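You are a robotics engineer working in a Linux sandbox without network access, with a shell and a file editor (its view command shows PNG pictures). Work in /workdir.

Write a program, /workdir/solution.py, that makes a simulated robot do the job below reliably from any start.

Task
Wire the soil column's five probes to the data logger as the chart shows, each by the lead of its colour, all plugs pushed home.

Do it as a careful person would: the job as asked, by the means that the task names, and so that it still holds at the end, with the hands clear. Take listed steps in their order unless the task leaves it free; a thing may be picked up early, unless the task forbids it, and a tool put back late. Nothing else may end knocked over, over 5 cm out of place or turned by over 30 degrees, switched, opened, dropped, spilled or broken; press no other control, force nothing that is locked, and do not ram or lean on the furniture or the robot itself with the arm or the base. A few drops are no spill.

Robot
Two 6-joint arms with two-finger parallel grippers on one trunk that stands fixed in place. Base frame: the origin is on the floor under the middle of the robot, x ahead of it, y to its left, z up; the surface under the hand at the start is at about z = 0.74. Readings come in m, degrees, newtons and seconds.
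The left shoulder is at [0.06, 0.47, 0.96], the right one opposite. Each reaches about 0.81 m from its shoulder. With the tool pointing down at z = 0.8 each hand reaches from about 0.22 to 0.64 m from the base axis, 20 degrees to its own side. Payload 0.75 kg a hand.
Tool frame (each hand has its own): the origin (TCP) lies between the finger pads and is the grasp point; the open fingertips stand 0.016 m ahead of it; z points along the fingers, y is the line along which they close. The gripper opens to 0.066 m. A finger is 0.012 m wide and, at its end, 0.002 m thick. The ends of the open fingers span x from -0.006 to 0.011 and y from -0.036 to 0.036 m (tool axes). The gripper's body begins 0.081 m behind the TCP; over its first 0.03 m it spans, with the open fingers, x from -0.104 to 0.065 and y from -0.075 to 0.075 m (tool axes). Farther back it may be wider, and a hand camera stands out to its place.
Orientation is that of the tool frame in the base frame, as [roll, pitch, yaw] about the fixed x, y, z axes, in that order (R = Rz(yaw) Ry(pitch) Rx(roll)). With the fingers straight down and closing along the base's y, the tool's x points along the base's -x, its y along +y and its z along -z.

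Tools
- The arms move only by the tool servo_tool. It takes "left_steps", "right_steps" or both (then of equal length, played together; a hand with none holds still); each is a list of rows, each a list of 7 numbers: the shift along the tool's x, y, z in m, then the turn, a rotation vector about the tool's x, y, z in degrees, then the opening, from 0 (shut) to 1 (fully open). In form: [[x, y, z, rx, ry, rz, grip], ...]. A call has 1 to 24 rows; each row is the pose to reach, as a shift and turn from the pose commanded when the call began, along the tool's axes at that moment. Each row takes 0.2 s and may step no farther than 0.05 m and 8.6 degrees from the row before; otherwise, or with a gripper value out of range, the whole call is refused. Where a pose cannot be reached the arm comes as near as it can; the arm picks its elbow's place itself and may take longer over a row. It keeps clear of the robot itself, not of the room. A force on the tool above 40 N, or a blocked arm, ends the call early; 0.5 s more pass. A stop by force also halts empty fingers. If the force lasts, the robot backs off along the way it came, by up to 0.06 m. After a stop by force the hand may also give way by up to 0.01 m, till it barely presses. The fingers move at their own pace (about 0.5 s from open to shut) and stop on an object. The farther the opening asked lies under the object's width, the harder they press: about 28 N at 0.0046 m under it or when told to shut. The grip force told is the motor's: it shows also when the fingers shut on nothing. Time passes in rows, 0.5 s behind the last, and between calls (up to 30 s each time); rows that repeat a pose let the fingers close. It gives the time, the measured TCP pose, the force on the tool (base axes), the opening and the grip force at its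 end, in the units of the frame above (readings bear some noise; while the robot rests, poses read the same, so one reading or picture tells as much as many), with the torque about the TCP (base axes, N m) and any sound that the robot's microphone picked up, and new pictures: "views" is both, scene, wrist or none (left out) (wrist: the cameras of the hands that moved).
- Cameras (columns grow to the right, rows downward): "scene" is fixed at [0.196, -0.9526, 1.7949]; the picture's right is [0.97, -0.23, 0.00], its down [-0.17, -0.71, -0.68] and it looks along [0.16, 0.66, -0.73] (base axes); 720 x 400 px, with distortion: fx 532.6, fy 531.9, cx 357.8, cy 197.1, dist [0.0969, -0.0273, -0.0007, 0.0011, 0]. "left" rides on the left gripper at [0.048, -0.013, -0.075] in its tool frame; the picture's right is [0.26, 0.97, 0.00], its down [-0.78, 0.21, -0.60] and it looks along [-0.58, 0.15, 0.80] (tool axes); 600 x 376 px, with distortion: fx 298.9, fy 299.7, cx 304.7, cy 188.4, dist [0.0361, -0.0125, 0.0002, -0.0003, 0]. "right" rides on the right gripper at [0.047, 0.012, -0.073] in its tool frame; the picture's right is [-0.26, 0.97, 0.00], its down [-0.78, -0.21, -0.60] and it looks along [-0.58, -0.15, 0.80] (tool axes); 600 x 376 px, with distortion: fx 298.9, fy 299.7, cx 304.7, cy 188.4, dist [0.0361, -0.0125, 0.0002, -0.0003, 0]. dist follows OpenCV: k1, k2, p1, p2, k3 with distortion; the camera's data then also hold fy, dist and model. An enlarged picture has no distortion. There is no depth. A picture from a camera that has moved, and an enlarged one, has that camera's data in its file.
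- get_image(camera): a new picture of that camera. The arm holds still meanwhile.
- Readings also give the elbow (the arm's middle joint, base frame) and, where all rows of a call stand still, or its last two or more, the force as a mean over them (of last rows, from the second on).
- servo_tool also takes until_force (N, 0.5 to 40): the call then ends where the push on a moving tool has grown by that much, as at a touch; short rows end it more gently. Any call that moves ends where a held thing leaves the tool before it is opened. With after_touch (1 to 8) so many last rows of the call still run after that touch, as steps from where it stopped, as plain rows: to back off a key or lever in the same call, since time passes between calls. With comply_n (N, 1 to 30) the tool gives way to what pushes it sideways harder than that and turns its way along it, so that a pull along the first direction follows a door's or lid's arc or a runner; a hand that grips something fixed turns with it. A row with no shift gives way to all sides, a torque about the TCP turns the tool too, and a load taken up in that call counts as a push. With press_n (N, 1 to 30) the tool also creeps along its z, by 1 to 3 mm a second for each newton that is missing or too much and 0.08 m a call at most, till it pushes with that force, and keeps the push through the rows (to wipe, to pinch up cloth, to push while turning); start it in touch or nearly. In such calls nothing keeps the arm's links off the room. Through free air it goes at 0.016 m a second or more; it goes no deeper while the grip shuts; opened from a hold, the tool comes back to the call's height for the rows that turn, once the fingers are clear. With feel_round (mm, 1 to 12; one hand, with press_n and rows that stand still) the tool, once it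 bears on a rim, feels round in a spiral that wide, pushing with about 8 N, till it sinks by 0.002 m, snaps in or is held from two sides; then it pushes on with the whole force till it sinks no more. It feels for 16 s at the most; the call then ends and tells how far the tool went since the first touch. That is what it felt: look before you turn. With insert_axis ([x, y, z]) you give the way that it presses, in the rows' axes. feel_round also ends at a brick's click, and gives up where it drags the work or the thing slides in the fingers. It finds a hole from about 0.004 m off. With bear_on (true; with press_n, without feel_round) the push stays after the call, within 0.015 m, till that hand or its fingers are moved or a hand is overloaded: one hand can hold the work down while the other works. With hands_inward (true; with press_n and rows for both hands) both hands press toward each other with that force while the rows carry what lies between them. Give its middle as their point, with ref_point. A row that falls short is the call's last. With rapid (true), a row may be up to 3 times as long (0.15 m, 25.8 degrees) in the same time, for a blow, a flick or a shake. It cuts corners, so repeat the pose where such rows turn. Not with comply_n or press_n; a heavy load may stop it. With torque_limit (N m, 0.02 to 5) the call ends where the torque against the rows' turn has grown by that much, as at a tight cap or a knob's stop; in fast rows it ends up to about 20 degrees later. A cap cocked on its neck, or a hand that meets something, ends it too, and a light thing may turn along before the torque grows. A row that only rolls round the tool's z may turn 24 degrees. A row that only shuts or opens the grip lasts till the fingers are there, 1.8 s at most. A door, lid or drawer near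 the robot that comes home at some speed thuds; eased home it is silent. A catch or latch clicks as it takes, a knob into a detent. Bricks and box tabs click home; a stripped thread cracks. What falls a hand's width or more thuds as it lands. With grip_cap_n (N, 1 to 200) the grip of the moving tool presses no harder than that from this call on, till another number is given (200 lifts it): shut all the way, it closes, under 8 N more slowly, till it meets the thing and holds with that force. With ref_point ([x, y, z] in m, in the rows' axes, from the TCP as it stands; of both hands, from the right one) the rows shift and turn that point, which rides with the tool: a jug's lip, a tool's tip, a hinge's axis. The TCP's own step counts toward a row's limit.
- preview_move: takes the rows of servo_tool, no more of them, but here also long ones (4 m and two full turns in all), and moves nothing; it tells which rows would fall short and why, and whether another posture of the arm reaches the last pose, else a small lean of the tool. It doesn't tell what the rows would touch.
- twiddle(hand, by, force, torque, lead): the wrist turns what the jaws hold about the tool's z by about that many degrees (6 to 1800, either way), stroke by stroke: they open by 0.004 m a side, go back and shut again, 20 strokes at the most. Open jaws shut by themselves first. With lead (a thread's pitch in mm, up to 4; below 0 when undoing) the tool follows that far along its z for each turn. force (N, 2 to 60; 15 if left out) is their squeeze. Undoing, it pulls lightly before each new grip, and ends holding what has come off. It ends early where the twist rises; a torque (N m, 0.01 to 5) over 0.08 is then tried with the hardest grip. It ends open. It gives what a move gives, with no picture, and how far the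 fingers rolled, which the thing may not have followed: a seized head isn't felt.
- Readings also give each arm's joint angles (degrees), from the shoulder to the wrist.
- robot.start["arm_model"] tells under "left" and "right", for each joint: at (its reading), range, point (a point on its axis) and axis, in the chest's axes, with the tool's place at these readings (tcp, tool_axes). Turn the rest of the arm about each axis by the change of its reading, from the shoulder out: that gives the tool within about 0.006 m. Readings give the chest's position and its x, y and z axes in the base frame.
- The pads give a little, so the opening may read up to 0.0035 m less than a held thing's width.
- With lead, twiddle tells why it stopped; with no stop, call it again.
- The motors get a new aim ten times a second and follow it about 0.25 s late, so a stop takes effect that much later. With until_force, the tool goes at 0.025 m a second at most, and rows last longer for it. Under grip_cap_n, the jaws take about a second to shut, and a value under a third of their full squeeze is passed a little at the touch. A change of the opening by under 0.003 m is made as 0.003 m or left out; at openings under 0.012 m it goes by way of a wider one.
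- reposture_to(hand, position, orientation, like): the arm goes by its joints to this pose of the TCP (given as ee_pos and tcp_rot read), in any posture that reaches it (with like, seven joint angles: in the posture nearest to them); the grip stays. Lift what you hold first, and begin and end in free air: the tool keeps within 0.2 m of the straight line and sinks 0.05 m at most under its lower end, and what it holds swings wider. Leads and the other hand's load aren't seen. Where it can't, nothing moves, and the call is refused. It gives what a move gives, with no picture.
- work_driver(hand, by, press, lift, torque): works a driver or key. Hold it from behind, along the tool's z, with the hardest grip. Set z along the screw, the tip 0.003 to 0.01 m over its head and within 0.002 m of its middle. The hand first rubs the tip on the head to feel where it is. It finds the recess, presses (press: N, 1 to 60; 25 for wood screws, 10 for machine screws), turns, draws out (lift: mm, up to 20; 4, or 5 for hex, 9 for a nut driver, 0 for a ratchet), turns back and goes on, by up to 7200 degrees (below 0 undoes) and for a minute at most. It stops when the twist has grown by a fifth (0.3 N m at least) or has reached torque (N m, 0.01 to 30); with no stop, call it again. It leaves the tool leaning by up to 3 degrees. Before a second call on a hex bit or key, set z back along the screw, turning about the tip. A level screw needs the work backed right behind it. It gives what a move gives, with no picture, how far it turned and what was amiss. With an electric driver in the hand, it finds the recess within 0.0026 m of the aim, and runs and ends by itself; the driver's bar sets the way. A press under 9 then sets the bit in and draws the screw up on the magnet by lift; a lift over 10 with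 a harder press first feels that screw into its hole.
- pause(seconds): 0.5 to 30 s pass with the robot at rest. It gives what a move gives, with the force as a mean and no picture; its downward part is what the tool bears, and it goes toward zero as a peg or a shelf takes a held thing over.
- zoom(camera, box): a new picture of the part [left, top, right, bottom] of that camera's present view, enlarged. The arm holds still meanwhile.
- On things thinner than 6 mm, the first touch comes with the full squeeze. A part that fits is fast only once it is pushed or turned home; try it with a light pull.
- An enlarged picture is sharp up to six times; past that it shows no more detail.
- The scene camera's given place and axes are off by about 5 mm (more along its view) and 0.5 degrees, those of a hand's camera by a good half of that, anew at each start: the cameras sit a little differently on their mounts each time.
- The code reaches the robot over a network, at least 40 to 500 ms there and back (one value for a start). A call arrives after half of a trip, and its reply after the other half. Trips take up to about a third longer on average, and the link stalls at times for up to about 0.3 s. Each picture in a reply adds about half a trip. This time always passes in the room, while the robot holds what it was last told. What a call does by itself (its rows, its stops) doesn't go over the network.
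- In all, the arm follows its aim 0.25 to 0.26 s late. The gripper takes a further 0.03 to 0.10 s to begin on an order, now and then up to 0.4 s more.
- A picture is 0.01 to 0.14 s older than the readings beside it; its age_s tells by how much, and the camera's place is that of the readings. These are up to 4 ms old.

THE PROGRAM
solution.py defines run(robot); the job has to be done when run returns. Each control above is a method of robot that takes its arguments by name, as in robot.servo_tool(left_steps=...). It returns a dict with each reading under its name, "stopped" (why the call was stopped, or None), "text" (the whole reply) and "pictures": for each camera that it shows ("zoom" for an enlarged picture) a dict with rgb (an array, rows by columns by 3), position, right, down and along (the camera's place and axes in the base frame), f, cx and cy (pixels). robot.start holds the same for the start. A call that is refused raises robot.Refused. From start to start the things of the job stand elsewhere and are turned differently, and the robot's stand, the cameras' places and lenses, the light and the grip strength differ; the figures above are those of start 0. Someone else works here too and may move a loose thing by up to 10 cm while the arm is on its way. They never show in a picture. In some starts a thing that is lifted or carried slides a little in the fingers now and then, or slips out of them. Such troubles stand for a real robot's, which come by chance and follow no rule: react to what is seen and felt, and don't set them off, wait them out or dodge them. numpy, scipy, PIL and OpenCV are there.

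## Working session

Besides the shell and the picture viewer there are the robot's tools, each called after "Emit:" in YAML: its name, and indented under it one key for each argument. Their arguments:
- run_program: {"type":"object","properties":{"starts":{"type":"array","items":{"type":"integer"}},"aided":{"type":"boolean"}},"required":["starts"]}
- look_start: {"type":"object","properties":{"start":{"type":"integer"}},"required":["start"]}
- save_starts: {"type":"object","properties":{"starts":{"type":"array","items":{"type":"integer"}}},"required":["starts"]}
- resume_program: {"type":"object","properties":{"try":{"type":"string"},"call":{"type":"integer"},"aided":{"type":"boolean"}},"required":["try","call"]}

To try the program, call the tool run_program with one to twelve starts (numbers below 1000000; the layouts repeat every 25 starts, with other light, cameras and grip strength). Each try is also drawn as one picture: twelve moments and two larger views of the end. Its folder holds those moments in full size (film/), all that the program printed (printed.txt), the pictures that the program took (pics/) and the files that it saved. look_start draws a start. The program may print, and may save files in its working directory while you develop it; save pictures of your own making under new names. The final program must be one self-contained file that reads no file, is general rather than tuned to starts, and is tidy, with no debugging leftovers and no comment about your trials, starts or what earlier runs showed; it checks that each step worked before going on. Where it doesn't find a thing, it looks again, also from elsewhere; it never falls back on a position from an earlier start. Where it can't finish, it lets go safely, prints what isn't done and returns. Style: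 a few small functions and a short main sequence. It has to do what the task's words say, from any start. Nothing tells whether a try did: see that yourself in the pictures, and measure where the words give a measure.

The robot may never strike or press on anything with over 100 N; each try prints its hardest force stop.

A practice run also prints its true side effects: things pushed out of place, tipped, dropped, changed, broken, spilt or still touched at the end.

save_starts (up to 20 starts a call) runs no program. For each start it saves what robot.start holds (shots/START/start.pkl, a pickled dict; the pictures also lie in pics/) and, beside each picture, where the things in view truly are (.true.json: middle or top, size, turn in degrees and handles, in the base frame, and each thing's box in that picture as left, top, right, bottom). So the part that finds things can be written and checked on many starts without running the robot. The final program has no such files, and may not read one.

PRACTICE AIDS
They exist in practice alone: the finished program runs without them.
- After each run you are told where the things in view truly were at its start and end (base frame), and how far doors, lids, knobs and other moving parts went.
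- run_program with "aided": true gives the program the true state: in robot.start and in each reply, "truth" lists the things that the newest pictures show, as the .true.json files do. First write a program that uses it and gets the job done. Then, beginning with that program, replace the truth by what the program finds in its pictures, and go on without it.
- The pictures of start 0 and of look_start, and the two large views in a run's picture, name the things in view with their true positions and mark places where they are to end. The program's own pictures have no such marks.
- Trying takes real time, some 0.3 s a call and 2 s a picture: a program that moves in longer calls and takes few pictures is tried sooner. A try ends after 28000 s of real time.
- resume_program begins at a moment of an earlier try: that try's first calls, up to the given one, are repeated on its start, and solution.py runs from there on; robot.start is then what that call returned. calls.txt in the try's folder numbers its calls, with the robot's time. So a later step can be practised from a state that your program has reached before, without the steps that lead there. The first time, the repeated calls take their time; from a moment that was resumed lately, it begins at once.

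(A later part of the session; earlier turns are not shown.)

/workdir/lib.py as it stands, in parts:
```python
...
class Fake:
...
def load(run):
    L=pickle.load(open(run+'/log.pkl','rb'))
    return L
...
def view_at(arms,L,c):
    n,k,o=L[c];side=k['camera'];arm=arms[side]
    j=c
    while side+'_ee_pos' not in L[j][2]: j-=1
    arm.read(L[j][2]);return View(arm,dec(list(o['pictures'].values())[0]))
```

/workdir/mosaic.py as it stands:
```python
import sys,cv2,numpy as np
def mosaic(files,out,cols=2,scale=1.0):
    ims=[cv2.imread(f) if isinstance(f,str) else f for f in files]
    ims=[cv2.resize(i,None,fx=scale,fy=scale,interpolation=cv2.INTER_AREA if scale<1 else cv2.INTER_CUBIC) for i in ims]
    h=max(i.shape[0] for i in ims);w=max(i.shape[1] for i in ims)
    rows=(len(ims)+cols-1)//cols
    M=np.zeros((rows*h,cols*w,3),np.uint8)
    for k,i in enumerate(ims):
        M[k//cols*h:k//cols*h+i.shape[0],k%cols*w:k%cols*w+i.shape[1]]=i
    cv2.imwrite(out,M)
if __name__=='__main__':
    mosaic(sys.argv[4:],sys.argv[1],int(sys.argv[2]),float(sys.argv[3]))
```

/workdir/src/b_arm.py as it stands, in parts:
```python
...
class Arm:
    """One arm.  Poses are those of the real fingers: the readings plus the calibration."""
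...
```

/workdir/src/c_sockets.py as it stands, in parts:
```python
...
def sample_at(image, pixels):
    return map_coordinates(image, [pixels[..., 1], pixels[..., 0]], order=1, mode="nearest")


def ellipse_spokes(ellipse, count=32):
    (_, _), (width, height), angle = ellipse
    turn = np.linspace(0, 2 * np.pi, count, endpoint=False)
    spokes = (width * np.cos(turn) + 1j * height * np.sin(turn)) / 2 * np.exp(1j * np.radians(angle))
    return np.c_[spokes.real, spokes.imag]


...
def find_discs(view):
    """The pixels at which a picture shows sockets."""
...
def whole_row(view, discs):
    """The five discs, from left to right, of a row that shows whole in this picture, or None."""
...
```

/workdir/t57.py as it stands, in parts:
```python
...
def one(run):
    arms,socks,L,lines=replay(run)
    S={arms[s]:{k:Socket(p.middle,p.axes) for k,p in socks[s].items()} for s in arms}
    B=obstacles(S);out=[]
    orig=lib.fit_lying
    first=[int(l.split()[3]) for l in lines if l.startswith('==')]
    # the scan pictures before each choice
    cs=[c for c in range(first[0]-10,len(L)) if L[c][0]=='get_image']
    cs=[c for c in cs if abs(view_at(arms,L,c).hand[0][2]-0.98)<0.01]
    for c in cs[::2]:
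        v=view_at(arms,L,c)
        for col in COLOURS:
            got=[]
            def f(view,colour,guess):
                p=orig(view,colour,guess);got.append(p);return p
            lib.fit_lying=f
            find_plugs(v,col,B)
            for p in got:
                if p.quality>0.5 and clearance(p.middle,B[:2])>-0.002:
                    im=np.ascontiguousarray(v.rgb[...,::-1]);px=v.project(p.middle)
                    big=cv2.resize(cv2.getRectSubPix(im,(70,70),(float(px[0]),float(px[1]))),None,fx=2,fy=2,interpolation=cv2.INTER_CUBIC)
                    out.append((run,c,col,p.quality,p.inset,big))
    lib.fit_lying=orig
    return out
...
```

Emit:
run_program:
  starts: [207,203,200,201,202,205,206,208,210,214,216,217]

```text
start 207: the program ran to its end; ended at 1357 s after 1058 calls; force stops 0; side effects: none; picture: runs/028_start207/film.png
truly, at the start (base frame, m): red lead middle [0.376, -0.093, 0.743]; red plug middle [0.359, 0.271, 0.747], turned 13.0 degrees; red plug middle [0.393, -0.458, 0.747], turned 4.0 degrees; yellow lead middle [0.449, 0.108, 0.743]; yellow plug middle [0.46, 0.47, 0.747], turned 2.0 degrees; yellow plug middle [0.444, -0.256, 0.747], turned 4.0 degrees; green lead middle [0.25, 0.011, 0.743]; green plug middle [0.274, 0.375, 0.747], turned 176.0 degrees; green plug middle [0.227, -0.353, 0.747], turned 171.0 degrees; blue lead middle [0.464, 0.105, 0.744]; blue plug middle [0.529, 0.463, 0.747], turned 170.0 degrees; blue plug middle [0.399, -0.253, 0.747], turned -10.0 degrees; white lead middle [0.346, 0.002, 0.743]; white plug middle [0.315, 0.366, 0.747], turned 10.0 degrees; white plug middle [0.376, -0.362, 0.747], turned -176.0 degrees
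truly, at the end (base frame, m): red lead middle [0.395, 0.096, 0.761]; red plug middle [0.527, 0.37, 0.795], turned -89.0 degrees; red plug middle [0.527, -0.145, 0.795], turned -91.0 degrees; yellow lead middle [0.439, 0.097, 0.759]; yellow plug middle [0.527, 0.3, 0.795], turned -85.0 degrees; yellow plug middle [0.527, -0.1, 0.795], turned -90.0 degrees; green lead middle [0.387, 0.005, 0.758]; green plug middle [0.527, 0.23, 0.795], turned -85.0 degrees; green plug middle [0.527, -0.235, 0.795], turned -90.0 degrees; blue lead middle [0.449, -0.016, 0.758]; blue plug middle [0.527, 0.16, 0.795], turned -88.0 degrees; blue plug middle [0.527, -0.28, 0.795], turned 90.0 degrees; white lead middle [0.365, -0.013, 0.756]; white plug middle [0.527, 0.09, 0.795], turned -89.0 degrees; white plug middle [0.527, -0.19, 0.795], turned -95.0 degrees
All ten plugs are home.

start 203: the program ran to its end; ended at 1342 s after 1052 calls; force stops 0; side effects: none; picture: runs/028_start203/film.png
truly, at the start (base frame, m): red lead middle [0.529, 0.14, 0.743]; red plug middle [0.572, 0.5, 0.747], turned -6.0 degrees; red plug middle [0.487, -0.219, 0.747], turned -178.0 degrees; yellow lead middle [0.48, 0.042, 0.744]; yellow plug middle [0.535, 0.401, 0.747], turned 172.0 degrees; yellow plug middle [0.432, -0.319, 0.747], turned -8.0 degrees; green lead middle [0.372, 0.107, 0.743]; green plug middle [0.416, 0.469, 0.747], turned -6.0 degrees; green plug middle [0.263, -0.23, 0.747], turned 138.0 degrees; blue lead middle [0.502, 0.054, 0.744]; blue plug middle [0.457, 0.411, 0.747], turned -177.0 degrees; blue plug middle [0.56, -0.3, 0.747], turned 4.0 degrees; white lead middle [0.319, 0.024, 0.743]; white plug middle [0.286, 0.388, 0.747],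 turned 5.0 degrees; white plug middle [0.348, -0.34, 0.747], turned 179.0 degrees
truly, at the end (base frame, m): red lead middle [0.485, 0.115, 0.759]; red plug middle [0.577, 0.37, 0.795], turned -88.0 degrees; red plug middle [0.577, -0.145, 0.795], turned -90.0 degrees; yellow lead middle [0.439, 0.051, 0.758]; yellow plug middle [0.577, 0.3, 0.795], turned 90.0 degrees; yellow plug middle [0.577, -0.1, 0.795], turned -89.0 degrees; green lead middle [0.464, -0.027, 0.76]; green plug middle [0.577, 0.23, 0.795], turned -88.0 degrees; green plug middle [0.577, -0.235, 0.795], turned -90.0 degrees; blue lead middle [0.475, -0.005, 0.762]; blue plug middle [0.577, 0.16, 0.795], turned -93.0 degrees; blue plug middle [0.577, -0.28, 0.795], turned -89.0 degrees; white lead middle [0.398, -0.039, 0.762]; white plug middle [0.577, 0.09, 0.795], turned -90.0 degrees; white plug middle [0.577, -0.19, 0.795], turned -92.0 degrees
All ten plugs are home.

start 200: the program ran to its end; ended at 1713 s after 1176 calls; force stops 0; side effects: none; picture: runs/028_start200/film.png
truly, at the start (base frame, m): red lead middle [0.492, -0.068, 0.743]; red plug middle [0.525, 0.294, 0.747], turned 180.0 degrees; red plug middle [0.458, -0.431, 0.747], turned -4.0 degrees; yellow lead middle [0.505, 0.019, 0.744]; yellow plug middle [0.519, 0.382, 0.747], turned -4.0 degrees; yellow plug middle [0.494, -0.345, 0.747], turned 177.0 degrees; green lead middle [0.262, -0.02, 0.743]; green plug middle [0.272, 0.344, 0.747], turned 178.0 degrees; green plug middle [0.253, -0.385, 0.747], turned 173.0 degrees; blue lead middle [0.374, 0.036, 0.743]; blue plug middle [0.368, 0.401, 0.747], turned 164.0 degrees; blue plug middle [0.379, -0.329, 0.747], turned -180.0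 degrees; white lead middle [0.304, 0.015, 0.743]; white plug middle [0.312, 0.38, 0.747], turned 4.0 degrees; white plug middle [0.295, -0.35, 0.747], turned 178.0 degrees
truly, at the end (base frame, m): red lead middle [0.413, 0.042, 0.758]; red plug middle [0.527, 0.32, 0.795], turned 88.0 degrees; red plug middle [0.527, -0.195, 0.795], turned -90.0 degrees; yellow lead middle [0.399, 0.006, 0.758]; yellow plug middle [0.527, 0.25, 0.795], turned 89.0 degrees; yellow plug middle [0.527, -0.15, 0.795], turned -114.0 degrees; green lead middle [0.383, -0.035, 0.76]; green plug middle [0.527, 0.18, 0.795], turned 89.0 degrees; green plug middle [0.527, -0.285, 0.795], turned -91.0 degrees; blue lead middle [0.398, -0.06, 0.762]; blue plug middle [0.527, 0.11, 0.795], turned -87.0 degrees; blue plug middle [0.527, -0.33, 0.795], turned -93.0 degrees; white lead middle [0.376, -0.048, 0.758]; white plug middle [0.527, 0.04, 0.795], turned -90.0 degrees; white plug middle [0.527, -0.24, 0.795], turned 97.0 degrees
All ten plugs are home.

start 201: the program ran to its end; ended at 1138 s after 962 calls; force stops 0; side effects: none; picture: runs/028_start201/film.png
truly, at the start (base frame, m): red lead middle [0.359, -0.072, 0.743]; red plug middle [0.363, 0.293, 0.747], turned 8.0 degrees; red plug middle [0.354, -0.437, 0.747], turned 0.0 degrees; yellow lead middle [0.49, -0.043, 0.743]; yellow plug middle [0.482, 0.322, 0.747], turned 3.0 degrees; yellow plug middle [0.498, -0.408, 0.747], turned 169.0 degrees; green lead middle [0.284, 0.061, 0.743]; green plug middle [0.286, 0.426, 0.747], turned 179.0 degrees; green plug middle [0.284, -0.304, 0.747], turned 172.0 degrees; blue lead middle [0.431, -0.082, 0.743]; blue plug middle [0.42, 0.283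, 0.747], turned 165.0 degrees; blue plug middle [0.442, -0.447, 0.747], turned -179.0 degrees; white lead middle [0.303, -0.077, 0.743]; white plug middle [0.306, 0.288, 0.747], turned 4.0 degrees; white plug middle [0.299, -0.442, 0.747], turned 179.0 degrees
truly, at the end (base frame, m): red lead middle [0.403, 0.051, 0.757]; red plug middle [0.527, 0.32, 0.795], turned 87.0 degrees; red plug middle [0.527, -0.195, 0.795], turned -100.0 degrees; yellow lead middle [0.443, 0.009, 0.759]; yellow plug middle [0.527, 0.25, 0.795], turned 89.0 degrees; yellow plug middle [0.527, -0.15, 0.795], turned 86.0 degrees; green lead middle [0.383, -0.026, 0.762]; green plug middle [0.527, 0.18, 0.795], turned 39.0 degrees; green plug middle [0.527, -0.285, 0.795], turned -90.0 degrees; blue lead middle [0.413, -0.089, 0.758]; blue plug middle [0.527, 0.11, 0.795], turned -88.0 degrees; blue plug middle [0.527, -0.33, 0.795], turned -88.0 degrees; white lead middle [0.365, -0.069, 0.757]; white plug middle [0.527, 0.04, 0.795], turned -90.0 degrees; white plug middle [0.527, -0.24, 0.795], turned 92.0 degrees
All ten plugs are home.

start 202: the program ran to its end; ended at 1433 s after 1062 calls; force stops 0; side effects: none; picture: runs/028_start202/film.png
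truly, at the start (base frame, m): red lead middle [0.356, -0.043, 0.743]; red plug middle [0.339, 0.322, 0.747], turned 18.0 degrees; red plug middle [0.372, -0.407, 0.747], turned 4.0 degrees; yellow lead middle [0.51, 0.018, 0.744]; yellow plug middle [0.509, 0.377, 0.747], turned -5.0 degrees; yellow plug middle [0.511, -0.343, 0.747], turned 178.0 degrees; green lead middle [0.298, 0.002, 0.743]; green plug middle [0.279, 0.367, 0.747], turned -177.0 degrees; green plug middle [0.317, -0.362, 0.747], turned 173.0 degrees; blue lead middle [0.486, 0.093, 0.744]; blue plug middle [0.544, 0.448, 0.747], turned -5.0 degrees; blue plug middle [0.327, -0.223, 0.747], turned 136.0 degrees; white lead middle [0.442, 0.002, 0.743]; white plug middle [0.429, 0.367, 0.747], turned 2.0 degrees; white plug middle [0.454, -0.363, 0.747], turned -179.0 degrees
truly, at the end (base frame, m): red lead middle [0.451, 0.093, 0.764]; red plug middle [0.577, 0.37, 0.795], turned -86.0 degrees; red plug middle [0.577, -0.145, 0.795], turned -89.0 degrees; yellow lead middle [0.495, 0.036, 0.757]; yellow plug middle [0.577, 0.3, 0.795], turned -83.0 degrees; yellow plug middle [0.577, -0.1, 0.795], turned -88.0 degrees; green lead middle [0.435, 0.01, 0.758]; green plug middle [0.577, 0.23, 0.795], turned 87.0 degrees; green plug middle [0.577, -0.235, 0.795], turned -92.0 degrees; blue lead middle [0.487, -0.003, 0.763]; blue plug middle [0.577, 0.16, 0.795], turned -90.0 degrees; blue plug middle [0.577, -0.28, 0.795], turned 90.0 degrees; white lead middle [0.436, 0.004, 0.756]; white plug middle [0.577, 0.09, 0.795], turned -90.0 degrees; white plug middle [0.577, -0.19, 0.795], turned -86.0 degrees
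the white plug sits badly in the fingers
All ten plugs are home.

start 205: the program ran to its end; ended at 2604 s after 2211 calls; force stops 2, the hardest at 40 N; side effects: none; picture: runs/028_start205/film.png
truly, at the start (base frame, m): red lead middle [0.459, -0.079, 0.743]; red plug middle [0.511, 0.28, 0.747], turned 175.0 degrees; red plug middle [0.395, -0.437, 0.747], turned -9.0 degrees; yellow lead middle [0.4, -0.016, 0.743]; yellow plug middle [0.446, 0.342, 0.747], turned -6.0 degrees; yellow plug middle [0.356, -0.37, 0.747], turned 179.0 degrees; green lead middle [0.321, 0.11, 0.743]; green plug middle [0.31, 0.474, 0.747], turned -179.0 degrees; green plug middle [0.333, -0.255, 0.747], turned 172.0 degrees; blue lead middle [0.477, 0.118, 0.744]; blue plug middle [0.513, 0.478, 0.747], turned 179.0 degrees; blue plug middle [0.442, -0.232, 0.747], turned -28.0 degrees; white lead middle [0.394, 0.117, 0.743]; white plug middle [0.396, 0.478, 0.747], turned 1.0 degrees; white plug middle [0.402, -0.241, 0.747], turned 172.0 degrees
truly, at the end (base frame, m): red lead middle [0.439, 0.081, 0.762]; red plug middle [0.524, 0.37, 0.795], turned -91.0 degrees; red plug middle [0.527, -0.145, 0.795], turned 92.0 degrees; yellow lead middle [0.418, 0.036, 0.759]; yellow plug middle [0.527, 0.3, 0.795], turned -89.0 degrees; yellow plug middle [0.527, -0.1, 0.795], turned -90.0 degrees; green lead middle [0.398, 0.031, 0.762]; green plug middle [0.527, 0.227, 0.796], turned -90.0 degrees; blue lead middle [0.479, 0.199, 0.771]; blue plug middle [0.527, 0.161, 0.795], turned 90.0 degrees; white lead middle [0.387, 0.02, 0.758]; white plug middle [0.527, 0.09, 0.795], turned -90.0 degrees
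the right arm was stopped
the blue plug has to be gripped the other way round
the right hand finds no more plugs
the left hand finds no more plugs
the right hand finds no more plugs
the left hand finds no more plugs
the right hand finds no more plugs
Not plugged in: red at the probes, green at the probes, blue at the logger

start 206: the program ran to its end; ended at 1175 s after 994 calls; force stops 0; side effects: none; picture: runs/028_start206/film.png
truly, at the start (base frame, m): red lead middle [0.423, -0.041, 0.744]; red plug middle [0.502, 0.316, 0.747], turned -18.0 degrees; red plug middle [0.38, -0.403, 0.747], turned 172.0 degrees; yellow lead middle [0.437, -0.073, 0.744]; yellow plug middle [0.382, 0.283, 0.747], turned 7.0 degrees; yellow plug middle [0.501, -0.43, 0.747], turned -174.0 degrees; green lead middle [0.317, -0.032, 0.743]; green plug middle [0.305, 0.333, 0.747], turned -178.0 degrees; green plug middle [0.331, -0.397, 0.747], turned 176.0 degrees; blue lead middle [0.464, 0.058, 0.746]; blue plug middle [0.476, 0.374, 0.749], turned 174.0 degrees; blue plug middle [0.451, -0.292, 0.747], turned 0.0 degrees; white lead middle [0.478, -0.001, 0.743]; white plug middle [0.445, 0.354, 0.747], turned -14.0 degrees; white plug middle [0.502, -0.364, 0.747], turned -175.0 degrees
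truly, at the end (base frame, m): red lead middle [0.456, 0.088, 0.759]; red plug middle [0.577, 0.37, 0.795], turned -89.0 degrees; red plug middle [0.577, -0.145, 0.795], turned -90.0 degrees; yellow lead middle [0.456, 0.046, 0.759]; yellow plug middle [0.577, 0.3, 0.795], turned -87.0 degrees; yellow plug middle [0.577, -0.1, 0.795], turned -89.0 degrees; green lead middle [0.428, -0.001, 0.759]; green plug middle [0.577, 0.23, 0.795], turned 88.0 degrees; green plug middle [0.577, -0.235, 0.795], turned 106.0 degrees; blue lead middle [0.466, -0.01, 0.763]; blue plug middle [0.577, 0.16, 0.795], turned -93.0 degrees; blue plug middle [0.577, -0.28, 0.795], turned -91.0 degrees; white lead middle [0.486, -0.004, 0.76]; white plug middle [0.577, 0.09, 0.795], turned -91.0 degrees; white plug middle [0.577, -0.19, 0.795], turned -90.0 degrees
the fingers did not close on the yellow plug alone
the fingers did not close on the yellow plug alone
All ten plugs are home.

start 208: the program ran to its end; ended at 1242 s after 1066 calls; force stops 1, the hardest at 40 N; side effects: none; picture: runs/028_start208/film.png
truly, at the start (base frame, m): red lead middle [0.341, -0.076, 0.743]; red plug middle [0.33, 0.286, 0.747], turned -178.0 degrees; red plug middle [0.372, -0.438, 0.747], turned 2.0 degrees; yellow lead middle [0.521, -0.027, 0.743]; yellow plug middle [0.549, 0.337, 0.747], turned -3.0 degrees; yellow plug middle [0.493, -0.39, 0.747], turned 151.0 degrees; green lead middle [0.427, -0.011, 0.743]; green plug middle [0.433, 0.354, 0.747], turned 179.0 degrees; green plug middle [0.423, -0.376, 0.747], turned 173.0 degrees; blue lead middle [0.565, 0.049, 0.743]; blue plug middle [0.568, 0.414, 0.747], turned 127.0 degrees; blue plug middle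 [0.561, -0.316, 0.747], turned 179.0 degrees; white lead middle [0.361, 0.064, 0.743]; white plug middle [0.362, 0.421, 0.747], turned -6.0 degrees; white plug middle [0.33, -0.296, 0.747], turned -175.0 degrees
truly, at the end (base frame, m): red lead middle [0.458, 0.088, 0.761]; red plug middle [0.577, 0.37, 0.795], turned -81.0 degrees; red plug middle [0.577, -0.145, 0.795], turned -91.0 degrees; yellow lead middle [0.505, 0.034, 0.758]; yellow plug middle [0.577, 0.3, 0.795], turned 88.0 degrees; yellow plug middle [0.577, -0.1, 0.795], turned -89.0 degrees; green lead middle [0.44, -0.008, 0.758]; green plug middle [0.577, 0.23, 0.795], turned -90.0 degrees; green plug middle [0.577, -0.235, 0.795], turned -90.0 degrees; blue lead middle [0.5, -0.027, 0.759]; blue plug middle [0.577, 0.16, 0.795], turned -90.0 degrees; blue plug middle [0.577, -0.28, 0.795], turned -90.0 degrees; white lead middle [0.427, 0.007, 0.758]; white plug middle [0.577, 0.09, 0.795], turned -90.0 degrees; white plug middle [0.577, -0.19, 0.795], turned -138.0 degrees
the red plug sits badly in the fingers
All ten plugs are home.

start 210: the program ran to its end; ended at 1613 s after 1416 calls; force stops 1, the hardest at 40 N; side effects: none; picture: runs/028_start210/film.png
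truly, at the start (base frame, m): red lead middle [0.506, 0.004, 0.743]; red plug middle [0.572, 0.354, 0.747], turned 33.0 degrees; red plug middle [0.447, -0.353, 0.747], turned -6.0 degrees; yellow lead middle [0.543, 0.146, 0.743]; yellow plug middle [0.522, 0.508, 0.747], turned 5.0 degrees; yellow plug middle [0.564, -0.216, 0.747], turned 8.0 degrees; green lead middle [0.347, -0.019, 0.743]; green plug middle [0.325, 0.345, 0.747], turned -177.0 degrees; green plug middle [0.371, -0.383, 0.747], turned 178.0 degrees; blue lead middle [0.448, -0.026, 0.743]; blue plug middle [0.487, 0.337, 0.747], turned 127.0 degrees; blue plug middle [0.408, -0.389, 0.747], turned 173.0 degrees; white lead middle [0.375, 0.111, 0.743]; white plug middle [0.354, 0.476, 0.747], turned 8.0 degrees; white plug middle [0.394, -0.253, 0.747], turned -178.0 degrees
truly, at the end (base frame, m): red lead middle [0.498, 0.125, 0.759]; red plug middle [0.577, 0.42, 0.795], turned -88.0 degrees; red plug middle [0.577, -0.095, 0.795], turned -89.0 degrees; yellow lead middle [0.481, 0.111, 0.759]; yellow plug middle [0.577, 0.35, 0.795], turned 87.0 degrees; yellow plug middle [0.577, -0.05, 0.795], turned 91.0 degrees; green lead middle [0.449, 0.042, 0.765]; green plug middle [0.577, 0.28, 0.795], turned 89.0 degrees; green plug middle [0.577, -0.185, 0.795], turned -91.0 degrees; blue lead middle [0.462, 0.016, 0.759]; blue plug middle [0.577, 0.21, 0.795], turned -86.0 degrees; blue plug middle [0.577, -0.23, 0.795], turned -91.0 degrees; white lead middle [0.43, 0.016, 0.761]; white plug middle [0.577, 0.14, 0.795], turned -89.0 degrees; white plug middle [0.577, -0.14, 0.795], turned 90.0 degrees
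the white plug would not go in
the place is out of reach
the yellow plug sits badly in the fingers
All ten plugs are home.

start 214: the program ran to its end; ended at 1913 s after 1231 calls; force stops 1, the hardest at 40 N; side effects: none; picture: runs/028_start214/film.png
truly, at the start (base frame, m): red lead middle [0.346, -0.043, 0.743]; red plug middle [0.385, 0.32, 0.747], turned 1.0 degrees; red plug middle [0.308, -0.406, 0.747], turned -5.0 degrees; yellow lead middle [0.494, -0.04, 0.743]; yellow plug middle [0.506, 0.325, 0.747], turned 0.0 degrees; yellow plug middle [0.482, -0.405, 0.747], turned 154.0 degrees; green lead middle [0.342, 0.146, 0.743]; green plug middle [0.392, 0.506, 0.747], turned 170.0 degrees; green plug middle [0.287, -0.214, 0.747], turned 179.0 degrees; blue lead middle [0.436, 0.031, 0.743]; blue plug middle [0.407, 0.395, 0.747], turned 130.0 degrees; blue plug middle [0.464, -0.333, 0.747], turned -176.0 degrees; white lead middle [0.321, 0.075, 0.744]; white plug middle [0.329, 0.436, 0.747], turned -3.0 degrees; white plug middle [0.299, -0.282, 0.747], turned 164.0 degrees
truly, at the end (base frame, m): red lead middle [0.403, 0.091, 0.759]; red plug middle [0.527, 0.37, 0.795], turned 64.0 degrees; red plug middle [0.527, -0.145, 0.795], turned -94.0 degrees; yellow lead middle [0.403, 0.067, 0.76]; yellow plug middle [0.527, 0.3, 0.795], turned 90.0 degrees; yellow plug middle [0.527, -0.1, 0.795], turned -90.0 degrees; green lead middle [0.386, 0.021, 0.76]; green plug middle [0.527, 0.23, 0.795], turned 88.0 degrees; green plug middle [0.527, -0.235, 0.795], turned -97.0 degrees; blue lead middle [0.397, -0.013, 0.761]; blue plug middle [0.527, 0.16, 0.795], turned -74.0 degrees; blue plug middle [0.527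, -0.28, 0.795], turned -91.0 degrees; white lead middle [0.363, -0.011, 0.758]; white plug middle [0.527, 0.09, 0.795], turned -82.0 degrees; white plug middle [0.527, -0.19, 0.795], turned 93.0 degrees
the fingers did not close on the yellow plug alone
All ten plugs are home.

start 216: the program ran to its end; ended at 305 s after 239 calls; force stops 0; side effects: none; picture: runs/028_start216/film.png
truly, at the start (base frame, m): red lead middle [0.482, -0.112, 0.743]; red plug middle [0.494, 0.253, 0.747], turned 30.0 degrees; red plug middle [0.47, -0.477, 0.747], turned 0.0 degrees; yellow lead middle [0.518, 0.046, 0.743]; yellow plug middle [0.528, 0.411, 0.747], turned 1.0 degrees; yellow plug middle [0.509, -0.319, 0.747], turned 21.0 degrees; green lead middle [0.31, 0.029, 0.743]; green plug middle [0.331, 0.393, 0.747], turned 176.0 degrees; green plug middle [0.291, -0.336, 0.747], turned 171.0 degrees; blue lead middle [0.452, 0.049, 0.744]; blue plug middle [0.415, 0.41, 0.747], turned 9.0 degrees; blue plug middle [0.56, -0.288, 0.747], turned -139.0 degrees; white lead middle [0.381, -0.056, 0.743]; white plug middle [0.389, 0.309, 0.747], turned 4.0 degrees; white plug middle [0.372, -0.421, 0.747], turned 178.0 degrees
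truly, at the end (base frame, m): red lead middle [0.482, -0.112, 0.743]; red plug middle [0.494, 0.253, 0.747], turned 30.0 degrees; red plug middle [0.47, -0.477, 0.747], turned 0.0 degrees; yellow lead middle [0.518, 0.046, 0.743]; yellow plug middle [0.528, 0.411, 0.747], turned 1.0 degrees; yellow plug middle [0.509, -0.319, 0.747], turned 21.0 degrees; green lead middle [0.31, 0.029, 0.743]; green plug middle [0.331, 0.393, 0.747], turned 176.0 degrees; green plug middle [0.291, -0.336, 0.747], turned 171.0 degrees; blue lead middle [0.452, 0.049, 0.744]; blue plug middle [0.415, 0.41, 0.747], turned 9.0 degrees; blue plug middle [0.56, -0.288, 0.747], turned -139.0 degrees; white lead middle [0.381, -0.056, 0.743]; white plug middle [0.389, 0.309, 0.747], turned 4.0 degrees; white plug middle [0.372, -0.421, 0.747], turned 178.0 degrees
the left hand's sockets were not found
the left hand's sockets were not found
Not plugged in: all leads

start 217: the program ran to its end; ended at 1548 s after 1290 calls; force stops 0; side effects: none; picture: runs/028_start217/film.png
truly, at the start (base frame, m): red lead middle [0.479, -0.035, 0.743]; red plug middle [0.407, 0.319, 0.747], turned 19.0 degrees; red plug middle [0.54, -0.394, 0.747], turned 13.0 degrees; yellow lead middle [0.538, -0.056, 0.743]; yellow plug middle [0.48, 0.304, 0.747], turned 11.0 degrees; yellow plug middle [0.596, -0.416, 0.747], turned 102.0 degrees; green lead middle [0.355, 0.09, 0.744]; green plug middle [0.418, 0.448, 0.747], turned -10.0 degrees; green plug middle [0.3, -0.269, 0.747], turned 174.0 degrees; blue lead middle [0.351, -0.053, 0.743]; blue plug middle [0.345, 0.308, 0.747], turned 0.0 degrees; blue plug middle [0.349, -0.416, 0.747], turned 180.0 degrees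; white lead middle [0.407, 0.13, 0.743]; white plug middle [0.471, 0.487, 0.747], turned -5.0 degrees; white plug middle [0.288, -0.207, 0.747], turned 145.0 degrees
truly, at the end (base frame, m): red lead middle [0.454, 0.089, 0.759]; red plug middle [0.577, 0.37, 0.795], turned -87.0 degrees; red plug middle [0.577, -0.145, 0.795], turned -92.0 degrees; yellow lead middle [0.452, 0.05, 0.756]; yellow plug middle [0.577, 0.3, 0.795], turned -87.0 degrees; yellow plug middle [0.577, -0.1, 0.795], turned -90.0 degrees; green lead middle [0.439, 0.018, 0.757]; green plug middle [0.577, 0.23, 0.795], turned -88.0 degrees; green plug middle [0.577, -0.235, 0.795], turned -94.0 degrees; blue lead middle [0.441, -0.026, 0.76]; blue plug middle [0.577, 0.16, 0.795], turned -89.0 degrees; blue plug middle [0.577, -0.28, 0.795], turned -91.0 degrees; white lead middle [0.453, 0.027, 0.76]; white plug middle [0.577, -0.19, 0.795], turned 91.0 degrees
the white plug would not go in
All ten plugs are home.
```

```bash
cd /workdir; cat runs/028_start216/out.txt | cut -c1-200 | head -30; ls runs/028_start216/pics | head -60; cat t30.py; grep -E '^==|TROUBLE|BROKE|drag|cordhover|cordgrip|POP' runs/028_start205/out.txt | cut -c1-220
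```

```text
   1 r to [ 0.27 -0.47  1.03] err [-0.4 -0.4 -0.1] [ 0.8  0.1 -0.1] F [ 6.5 -0.2  2.2] w 0.066 t 3.5  []
   2 l to [0.43  0.22  0.945] err [-0.3 -0.4 -2.2] [-0.1  0.4 -0. ] F [ 6.1 -5.   0.1] w 0.066 t 7.1  []
   5 l to [0.4719 0.1657 0.9473] err [-0.6  1.8  1.8] [-0.1 -0.  -0.3] F [-5.9  5.3  0. ] w 0.066 t 10.9  []
   13 l to [0.4732 0.1304 0.9477] err [ 0.3 -0.1 -0.1] [ 0.5 -0.1  0.1] F [-5.5  6.1 -0.2] w 0.066 t 20.7  []
   19 l to [0.48  0.22  0.945] err [ 0.7 -2.2 -3.3] [ 0.1  0.3 -0. ] F [ 7.7 -5.1 -2.1] w 0.066 t 28.2  []
   24 l to [0.4717 0.1989 0.9478] err [-0.2  0.5  0.3] [-0.2 -0.   0.1] F [-4.5  2.9 -0.7] w 0.066 t 33.5  []
   32 l to [0.4724 0.1649 0.9477] err [0.2 0.8 3.7] [-0.  -0.3  0.2] F [-6.   4.5 -0.6] w 0.066 t 43.4  []
   39 l to [0.43  0.32  0.945] err [-0.2 -2.1  0.1] [-0.   0.4 -0.3] F [ 7.2 -3.7  0.7] w 0.066 t 52.7  []
   43 l to [0.4689 0.1976 0.9476] err [-0.4  2.1 -0.7] [ 0.1 -0.2  0. ] F [-5.3  5.1 -0.8] w 0.066 t 58.0  []
   51 l to [0.4727 0.1645 0.9475] err [ 0.1  0.7 -0.3] [ 0.2 -0.2 -0. ] F [-5.4  5.4 -0.4] w 0.066 t 67.8  []
   55 l to [0.43  0.12  0.945] err [ 2.1  1.  -1.1] [ 0.8 -0.1 -0. ] F [-1.3  2.7  2. ] w 0.066 t 72.5  []
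   60 l to [0.4768 0.0024 0.9476] err [-0.9  1.7 -7. ] [ 0.9  0.2 -0.1] F [-7.5 10.1 -2.5] w 0.066 t 79.8  []
   66 l to [0.48  0.32  0.945] err [-2.1 -3.4 -4.4] [-0.5  0.4  0.2] F [ 7.4 -2.4 -0.9] w 0.066 t 89.1  []
   70 l to [0.4706 0.1954 0.9476] err [0.  2.3 0.4] [-0.  -0.2  0.2] F [-5.6  5.1 -0.3] w 0.066 t 94.4  []
   75 l to [0.4726 0.1647 0.9474] err [ 0.   1.7 -1.6] [ 0.1 -0.2  0.2] F [-6.1  4.9  0.2] w 0.066 t 100.3  []
   83 l to [0.48  0.12  0.945] err [ 1.  -0.1  2. ] [0.4 0.1 0.2] F [-5.5  6.7 -0.9] w 0.066 t 110.2  []
   89 l to [0.4745 0.1304 0.9474] err [ 0.8 -4.  -3.8] [0.5 0.2 0.2] F [ 6.2 -7.7 -0.6] w 0.066 t 116.8  []
   93 l to [0.4744 0.1302 0.9477] err [0.1 1.  1.7] [-0.1 -0.1 -0.3] F [ 7.2 -6.1 -1. ] w 0.066 t 120.9  []
   96 l to [0.38  0.22  0.945] err [1.5 2.2 2.9] [-0.5 -0.6  0.1] F [ 6.  -4.3 -0.2] w 0.066 t 125.3  []
   102 l to [0.4724 0.2028 0.9479] err [-0.3  3.   5.8] [-1.  -0.2 -0.1] F [-5.8  3.7 -1.2] w 0.066 t 133.3  []
   110 l to [0.472  0.1993 0.9477] err [ 1.6  1.  -0.4] [0.1 0.1 0.2] F [-6.4  4.7 -1.2] w 0.066 t 142.6  []
   117 l to [0.43  0.22  0.945] err [ 0.5 -0.2 -3.2] [0.2 0.1 0.2] F [ 6.7 -3.8 -0.2] w 0.066 t 151.3  []
   121 l to [0.4724 0.1317 0.9478] err [0.1 1.7 2. ] [ 0.2 -0.4 -0. ] F [-5.2  5.5 -0.4] w 0.066 t 156.6  []
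   129 l to [0.4745 0.0952 0.9477] err [ 0.5 -3.1 -0.3] [ 0.3 -0.4 -0.1] F [-5.5  6.3 -0.7] w 0.066 t 166.4  []
   136 l to [0.48  0.22  0.945] err [-0.2 -1.9 -3.1] [-0.3  0.5 -0. ] F [ 7.7 -5.2 -1.1] w 0.066 t 175.7  []
   140 l to [0.4719 0.1991 0.9474] err [-0.8 -0.   0.6] [ 0.1 -0.2 -0.2] F [-5.   3.7 -1.5] w 0.066 t 179.8  []
   147 l to [0.4723 0.1649 0.9476] err [-0.4 -0.1  3. ] [ 0.1 -0.5 -0.3] F [-5.2  5.6  0.1] w 0.066 t 188.3  []
   154 l to [0.43  0.32  0.945] err [ 1.2 -2.4  0.2] [-0.3 -0.  -0.2] F [ 7.3 -2.3 -1.1] w 0.066 t 197.7  []
   159 l to [0.4688 0.1981 0.9474] err [-2.   0.3 -0.8] [ 0.3  0.1 -0.1] F [-6.3  5.2 -1. ] w 0.066 t 204.2  []
   165 l to [0.473  0.1648 0.9476] err [ 0.9 -0.3 -0.1] [ 0.3 -0.1  0. ] F [-5.7  5.4 -1.4] w 0.066 t 211.4  []
000_left.json
000_left.png
000_right.json
000_right.png
000_scene.json
000_scene.png
005_left.json
005_left.png
015_left.json
015_left.png
022_left.json
022_left.png
028_left.json
028_left.png
038_left.json
038_left.png
046_left.json
046_left.png
051_left.json
051_left.png
061_left.json
061_left.png
066_left.json
066_left.png
072_left.json
072_left.png
079_left.json
079_left.png
084_left.json
084_left.png
090_left.json
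090_left.png
100_left.json
100_left.png
107_left.json
107_left.png
112_left.json
112_left.png
115_left.json
115_left.png
122_left.json
122_left.png
132_left.json
132_left.png
140_left.json
140_left.png
144_left.json
144_left.png
153_left.json
153_left.png
161_left.json
161_left.png
166_left.json
166_left.png
174_left.json
174_left.png
182_left.json
182_left.png
187_left.json
187_left.png
from lib import *
import sys
ims=[]
for a in sys.argv[3:]:
    s,calls=a.split(':')
    L=load(f'runs/{s}')
    for c in map(int,calls.split(',')):
        im=np.ascontiguousarray(dec(list(L[c][2]['pictures'].values())[0])['rgb'][...,::-1]);cv2.putText(im,'%s/%d'%(s[9:],c),(5,25),0,0.8,(0,255,255),2);ims.append(im)
mosaic(ims,'v/a.png',int(sys.argv[1]),float(sys.argv[2]))
== left blue 131 [0.5262 0.4758 0.7459] 88 0.89 {'red': 0.0, 'yellow': 0.0, 'blue': 0.0, 'green': 0.0, 'white': 0.0}
  drag 141 (10, 180, 10, 0.016, 0.0022) plug [0.5228 0.4749 0.7474] cord [0.5174 0.3887 0.7422] spot [0.4283 0.4049 0.7474] 0.0
  cordhover 150 [1.  1.4 0. ] 0.0
  cordgrip 0.0029 [-1.3  0.5 -0.3]
== left red 174 [0.522  0.2757 0.7463] 86 1.0 {'red': 0.0, 'yellow': 0.0, 'green': 0.0, 'blue': 0.1, 'white': 0.0}
  drag 182 (10, 180, 0, 0.016, 0.0022) plug [0.5196 0.2771 0.7475] cord [0.5168 0.2399 0.7422] spot [0.4292 0.1474 0.7475] 0.0
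  cordhover 192 [3. 0. 0.] 0.0
  cordgrip 0.0019 [-7.9  2.5 13.3]
== left yellow 216 [0.4581 0.3381 0.7453] 83 1.0 {'red': 0.0, 'yellow': 0.0, 'green': 0.0, 'blue': 0.1, 'white': 0.0}
== left white 328 [0.3887 0.4796 0.7454] 75 0.92 {'red': 0.14, 'green': 0.0, 'blue': 0.11, 'white': 0.0}
== left green 401 [0.3185 0.471  0.7454] 92 1.0 {'red': 0.13, 'green': 0.0, 'blue': 0.0}
== left blue 510 [0.3862 0.4342 0.7461] 82 1.0 {'red': 0.14, 'blue': 0.0}
== left red 586 [0.4078 0.2132 0.7451] 109 0.81 {'red': 0.12}
== right red 813 [ 0.4214 -0.2808  0.7462] -96 1.0 {'red': 0.0, 'yellow': 0.0, 'white': 0.0, 'blue': 0.08}
== right white 946 [ 0.4043 -0.2486  0.7462] -100 1.0 {'yellow': 0.0, 'green': 0.0, 'white': 0.0, 'blue': 0.08}
== right yellow 1073 [ 0.358 -0.349  0.745] -96 1.0 {'yellow': 0.0, 'green': 0.04, 'blue': 0.07}
== right blue 1209 [0.4587 0.0256 0.7466] -66 0.77 {'green': 0.04, 'blue': 0.05}
TROUBLE 1236 the right arm was stopped
== right green 1301 [ 0.3213 -0.0306  0.7467] -98 0.72 {'green': 0.05, 'blue': 0.13}
== right blue 1383 [ 0.3944 -0.0437  0.7451] -112 0.92 {'blue': 0.15}
TROUBLE 1439 the blue plug has to be gripped the other way round
BROKE OFF 1505 the right hand finds no more plugs
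BROKE OFF 1709 the left hand finds no more plugs
BROKE OFF 1776 the right hand finds no more plugs
BROKE OFF 1987 the left hand finds no more plugs
BROKE OFF 2054 the right hand finds no more plugs
```

```bash
cd /workdir && cat > t59.py <<'EOF'
from lib import *
import sys
run=sys.argv[1]
L=load('runs/'+run);arm=Arm(Fake(L[0][2]),'left');arms={'left':arm}
ims=[]
for c in [c for c in range(len(L)) if L[c][0]=='get_image'][:int(sys.argv[2])]:
    v=view_at(arms,L,c);d=find_discs(v);w=whole_row(v,d)
    print(c,len(d),w is not None,d.round(0).tolist())
    im=np.ascontiguousarray(v.rgb[...,::-1]);cv2.putText(im,str(c),(5,25),0,0.8,(0,255,255),2)
    for p in d: cv2.circle(im,tuple(p.astype(int)),14,(255,0,255),1)
    ims.append(im)
mosaic(ims[:6],'v/a.png',3,1.0)
EOF
python t59.py 028_start216 12
```

```text
4 5 False [[254.0, 92.0], [392.0, 122.0], [320.0, 107.0], [193.0, 78.0], [43.0, 44.0]]
12 6 False [[477.0, 96.0], [387.0, 79.0], [232.0, 49.0], [58.0, 14.0], [306.0, 64.0], [21.0, 6.0]]
18 7 False [[430.0, 88.0], [267.0, 58.0], [526.0, 105.0], [345.0, 72.0], [83.0, 21.0], [44.0, 13.0], [7.0, 6.0]]
23 4 False [[320.0, 67.0], [406.0, 84.0], [242.0, 52.0], [170.0, 37.0]]
31 5 False [[433.0, 87.0], [348.0, 71.0], [271.0, 55.0], [199.0, 41.0], [28.0, 5.0]]
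38 5 False [[389.0, 75.0], [234.0, 45.0], [479.0, 92.0], [308.0, 60.0], [57.0, 9.0]]
42 4 False [[226.0, 83.0], [290.0, 97.0], [165.0, 69.0], [108.0, 57.0]]
50 5 False [[430.0, 91.0], [346.0, 75.0], [269.0, 60.0], [198.0, 45.0], [28.0, 10.0]]
54 6 False [[387.0, 80.0], [231.0, 50.0], [477.0, 97.0], [306.0, 65.0], [54.0, 14.0], [17.0, 7.0]]
59 8 False [[422.0, 127.0], [115.0, 64.0], [505.0, 143.0], [348.0, 112.0], [280.0, 99.0], [79.0, 57.0], [46.0, 50.0], [13.0, 43.0]]
65 7 False [[508.0, 109.0], [412.0, 92.0], [197.0, 52.0], [70.0, 28.0], [153.0, 44.0], [110.0, 36.0], [31.0, 20.0]]
69 4 False [[209.0, 45.0], [138.0, 30.0], [72.0, 15.0], [284.0, 62.0]]
```

View /workdir/v/a.png

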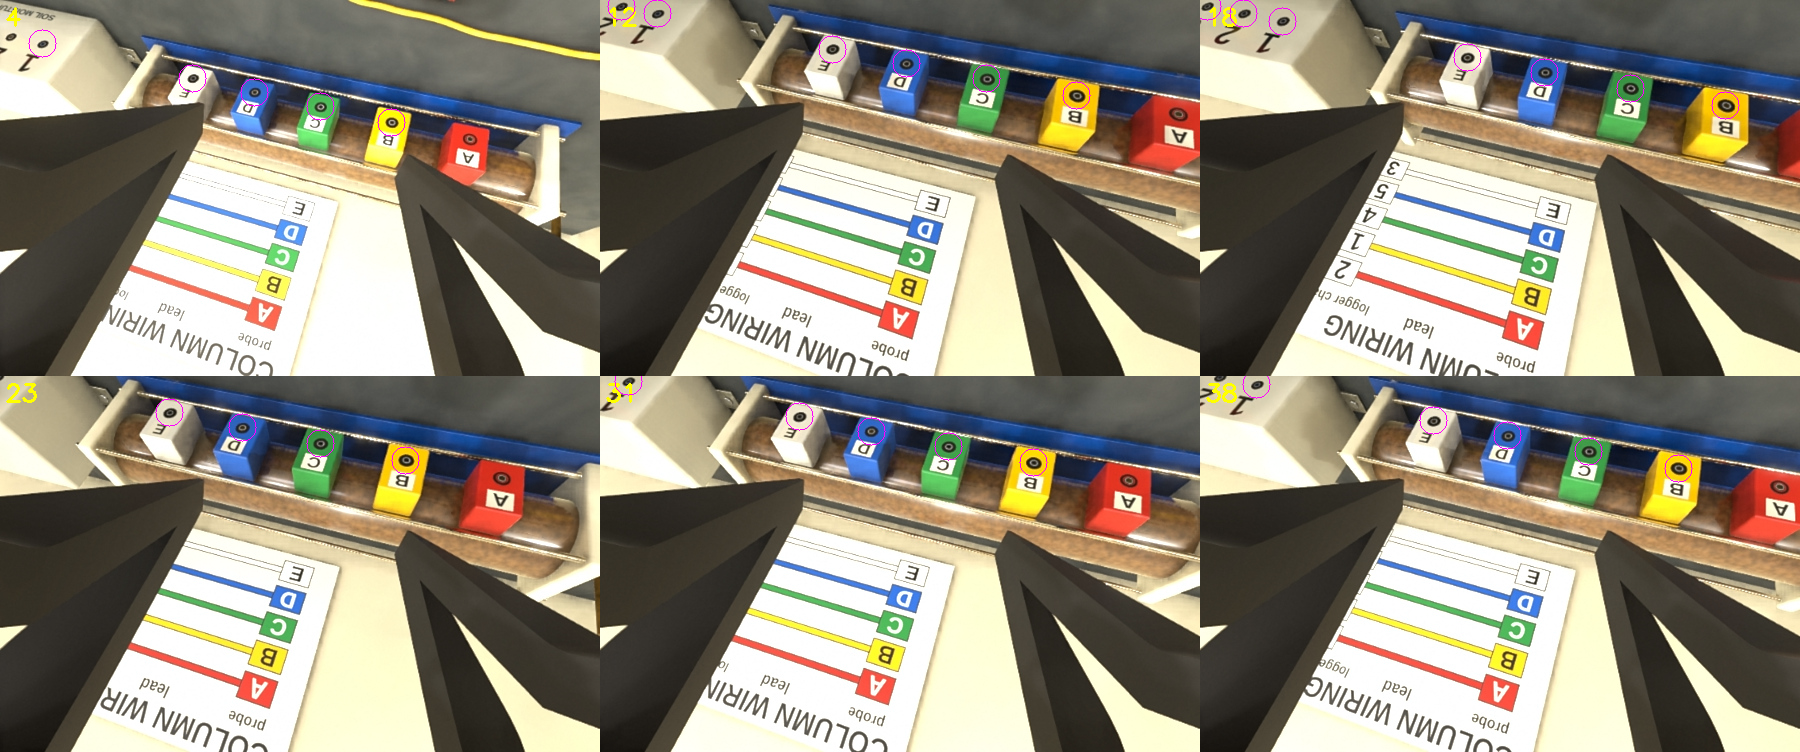

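```bash
cd /workdir && cat > t60.py <<'EOF'
from lib import *
import lib,sys
L=load('runs/028_start216');arm=Arm(Fake(L[0][2]),'left');arms={'left':arm}
np.set_printoptions(precision=0,suppress=True,linewidth=220)
def refine(value, ellipse):
    radii = np.linspace(0, 1.5, 31)
    for _ in range(2):
        spokes = ellipse_spokes(ellipse)
        profile = sample_at(value, ellipse[0] + spokes[:, None] * radii[:, None])
        rise = np.clip(np.diff(profile[:, 14:]), 0, None) ** 2 + 1e-6
        rim = ellipse[0] + spokes * (rise @ (radii[14:-1] + 0.025) / rise.sum(1))[:, None]
        ellipse = cv2.fitEllipse(rim.astype(np.float32))
    mean = np.median(profile, 0)
    dark, around = mean[13:17].min(), mean[26]
    clear = np.percentile(profile[:, 26], 15) > 1.5 * dark + 8
    even = np.abs(profile - mean)[:, :17].mean() < 0.13 * (around - dark)
    hollow = mean[0] < dark + 0.5 * (around - dark) and mean[5:11].max() > dark + 2
    print('  ',np.array(ellipse[0]),np.array(ellipse[1]),clear,even,hollow,'%.2f'%(np.abs(profile - mean)[:, :17].mean()/(around-dark)),mean[::2])
    return ellipse if clear and even and hollow else None
lib.refine_disc=refine
ims=[]
for c,p in ((4,(469,139)),(23,(502,102)),(31,(527,105))):
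    v=view_at(arms,L,c);print(c);find_discs(v)
    im=cv2.getRectSubPix(v.rgb,(50,50),p);ims.append(cv2.resize(im[...,::-1],None,fx=8,fy=8,interpolation=cv2.INTER_NEAREST))
    ims.append(cv2.resize(np.dstack([im.max(2)]*3),None,fx=8,fy=8,interpolation=cv2.INTER_NEAREST))
    print(im.max(2)[25,12:39])
mosaic(ims,'v/a.png',4,1.0)
EOF
python t60.py
```

```text
4
   [254.  92.] [ 9. 12.] True True True 0.04 [ 59.  66.  82.  95. 105. 103.  85.  74.  78.  99. 131. 163. 185. 200. 207. 210.]
   [392. 122.] [10. 12.] True True True 0.04 [ 69.  72.  92. 117. 141. 131. 100.  80.  78. 105. 152. 205. 237. 251. 254. 254.]
   [320. 107.] [10. 12.] True True True 0.05 [ 59.  65.  89. 118. 134. 122.  98.  76.  72.  90. 120. 152. 173. 185. 189. 191.]
   [193.  78.] [ 8. 11.] True True True 0.03 [ 49.  54.  69.  79.  86.  83.  70.  61.  77. 109. 155. 203. 237. 250. 254. 255.]
   [43. 44.] [ 7. 11.] True True True 0.03 [ 63.  64.  71.  78.  78.  75.  70.  76.  88. 118. 157. 195. 225. 240. 247. 248.]
   [476.  10.] [12. 30.] False False False -0.20 [107. 107. 107. 107. 106. 106. 105. 105. 104. 104. 104. 103. 103. 102. 102. 102.]
[255 253 254 255 250 233 182 126 125 150 165 143  97  75  80 118 163 174 148 128 166 221 247 253 255 255 255]
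23
   [320.  67.] [11. 14.] True True True 0.06 [ 33.  37.  55.  83.  95.  89.  66.  51.  50.  65.  94. 122. 141. 149. 151. 151.]
   [406.  84.] [12. 15.] True True True 0.03 [ 31.  34.  52.  80. 108.  99.  75.  53.  51.  72. 121. 189. 233. 250. 254. 254.]
   [242.  52.] [10. 14.] True True True 0.06 [ 63.  65.  73.  88. 102. 101.  80.  59.  57.  71.  99. 131. 159. 177. 185. 189.]
   [170.  37.] [ 9. 13.] True True True 0.03 [ 42.  42.  55.  73.  80.  72.  55.  44.  56.  88. 135. 182. 213. 226. 229. 229.]
   [108. 327.] [14. 16.] True True False 0.05 [255. 255. 255. 254. 247. 218. 161. 113. 102. 120. 180. 231. 250. 251. 248. 239.]
[218 213 197 154  99  75  90 112 131 122  86  66  60  56  69 112 132 127 116  93 109 159 197 210 212 216 217]
31
   [495.  93.] [12. 26.] False False False 0.22 [86. 86. 86. 85. 84. 83. 80. 80. 79. 77. 77. 84. 92. 88. 95. 95.]
   [433.  87.] [12. 15.] True True True 0.03 [ 41.  42.  56.  87. 109. 109.  82.  59.  53.  77. 126. 191. 238. 251. 254. 254.]
   [348.  71.] [11. 14.] True True True 0.06 [ 35.  39.  60.  90. 107. 106.  80.  57.  53.  66.  94. 124. 144. 156. 159. 160.]
   [271.  55.] [11. 13.] True True True 0.04 [ 62.  66.  75.  94. 106.  98.  79.  63.  58.  77. 104. 136. 165. 185. 196. 199.]
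   [199.  41.] [10. 13.] True True True 0.03 [ 43.  45.  60.  76.  79.  71.  57.  48.  58.  93. 144. 193. 227. 240. 243. 242.]
   [28.  5.] [ 8. 13.] True True True 0.03 [ 54.  55.  62.  67.  67.  63.  56.  55.  66.  94. 129. 167. 194. 208. 212. 214.]
   [566.   5.] [10. 12.] False False False 1.15 [105. 105. 105. 106. 105. 105. 105. 105. 104. 104. 104. 104. 104. 105. 105. 104.]
[229 228 230 228 216 181 125  85  88 110 131 137 121 104  93  87  96 124 134 129 111  89 115 171 209 224 227]
```

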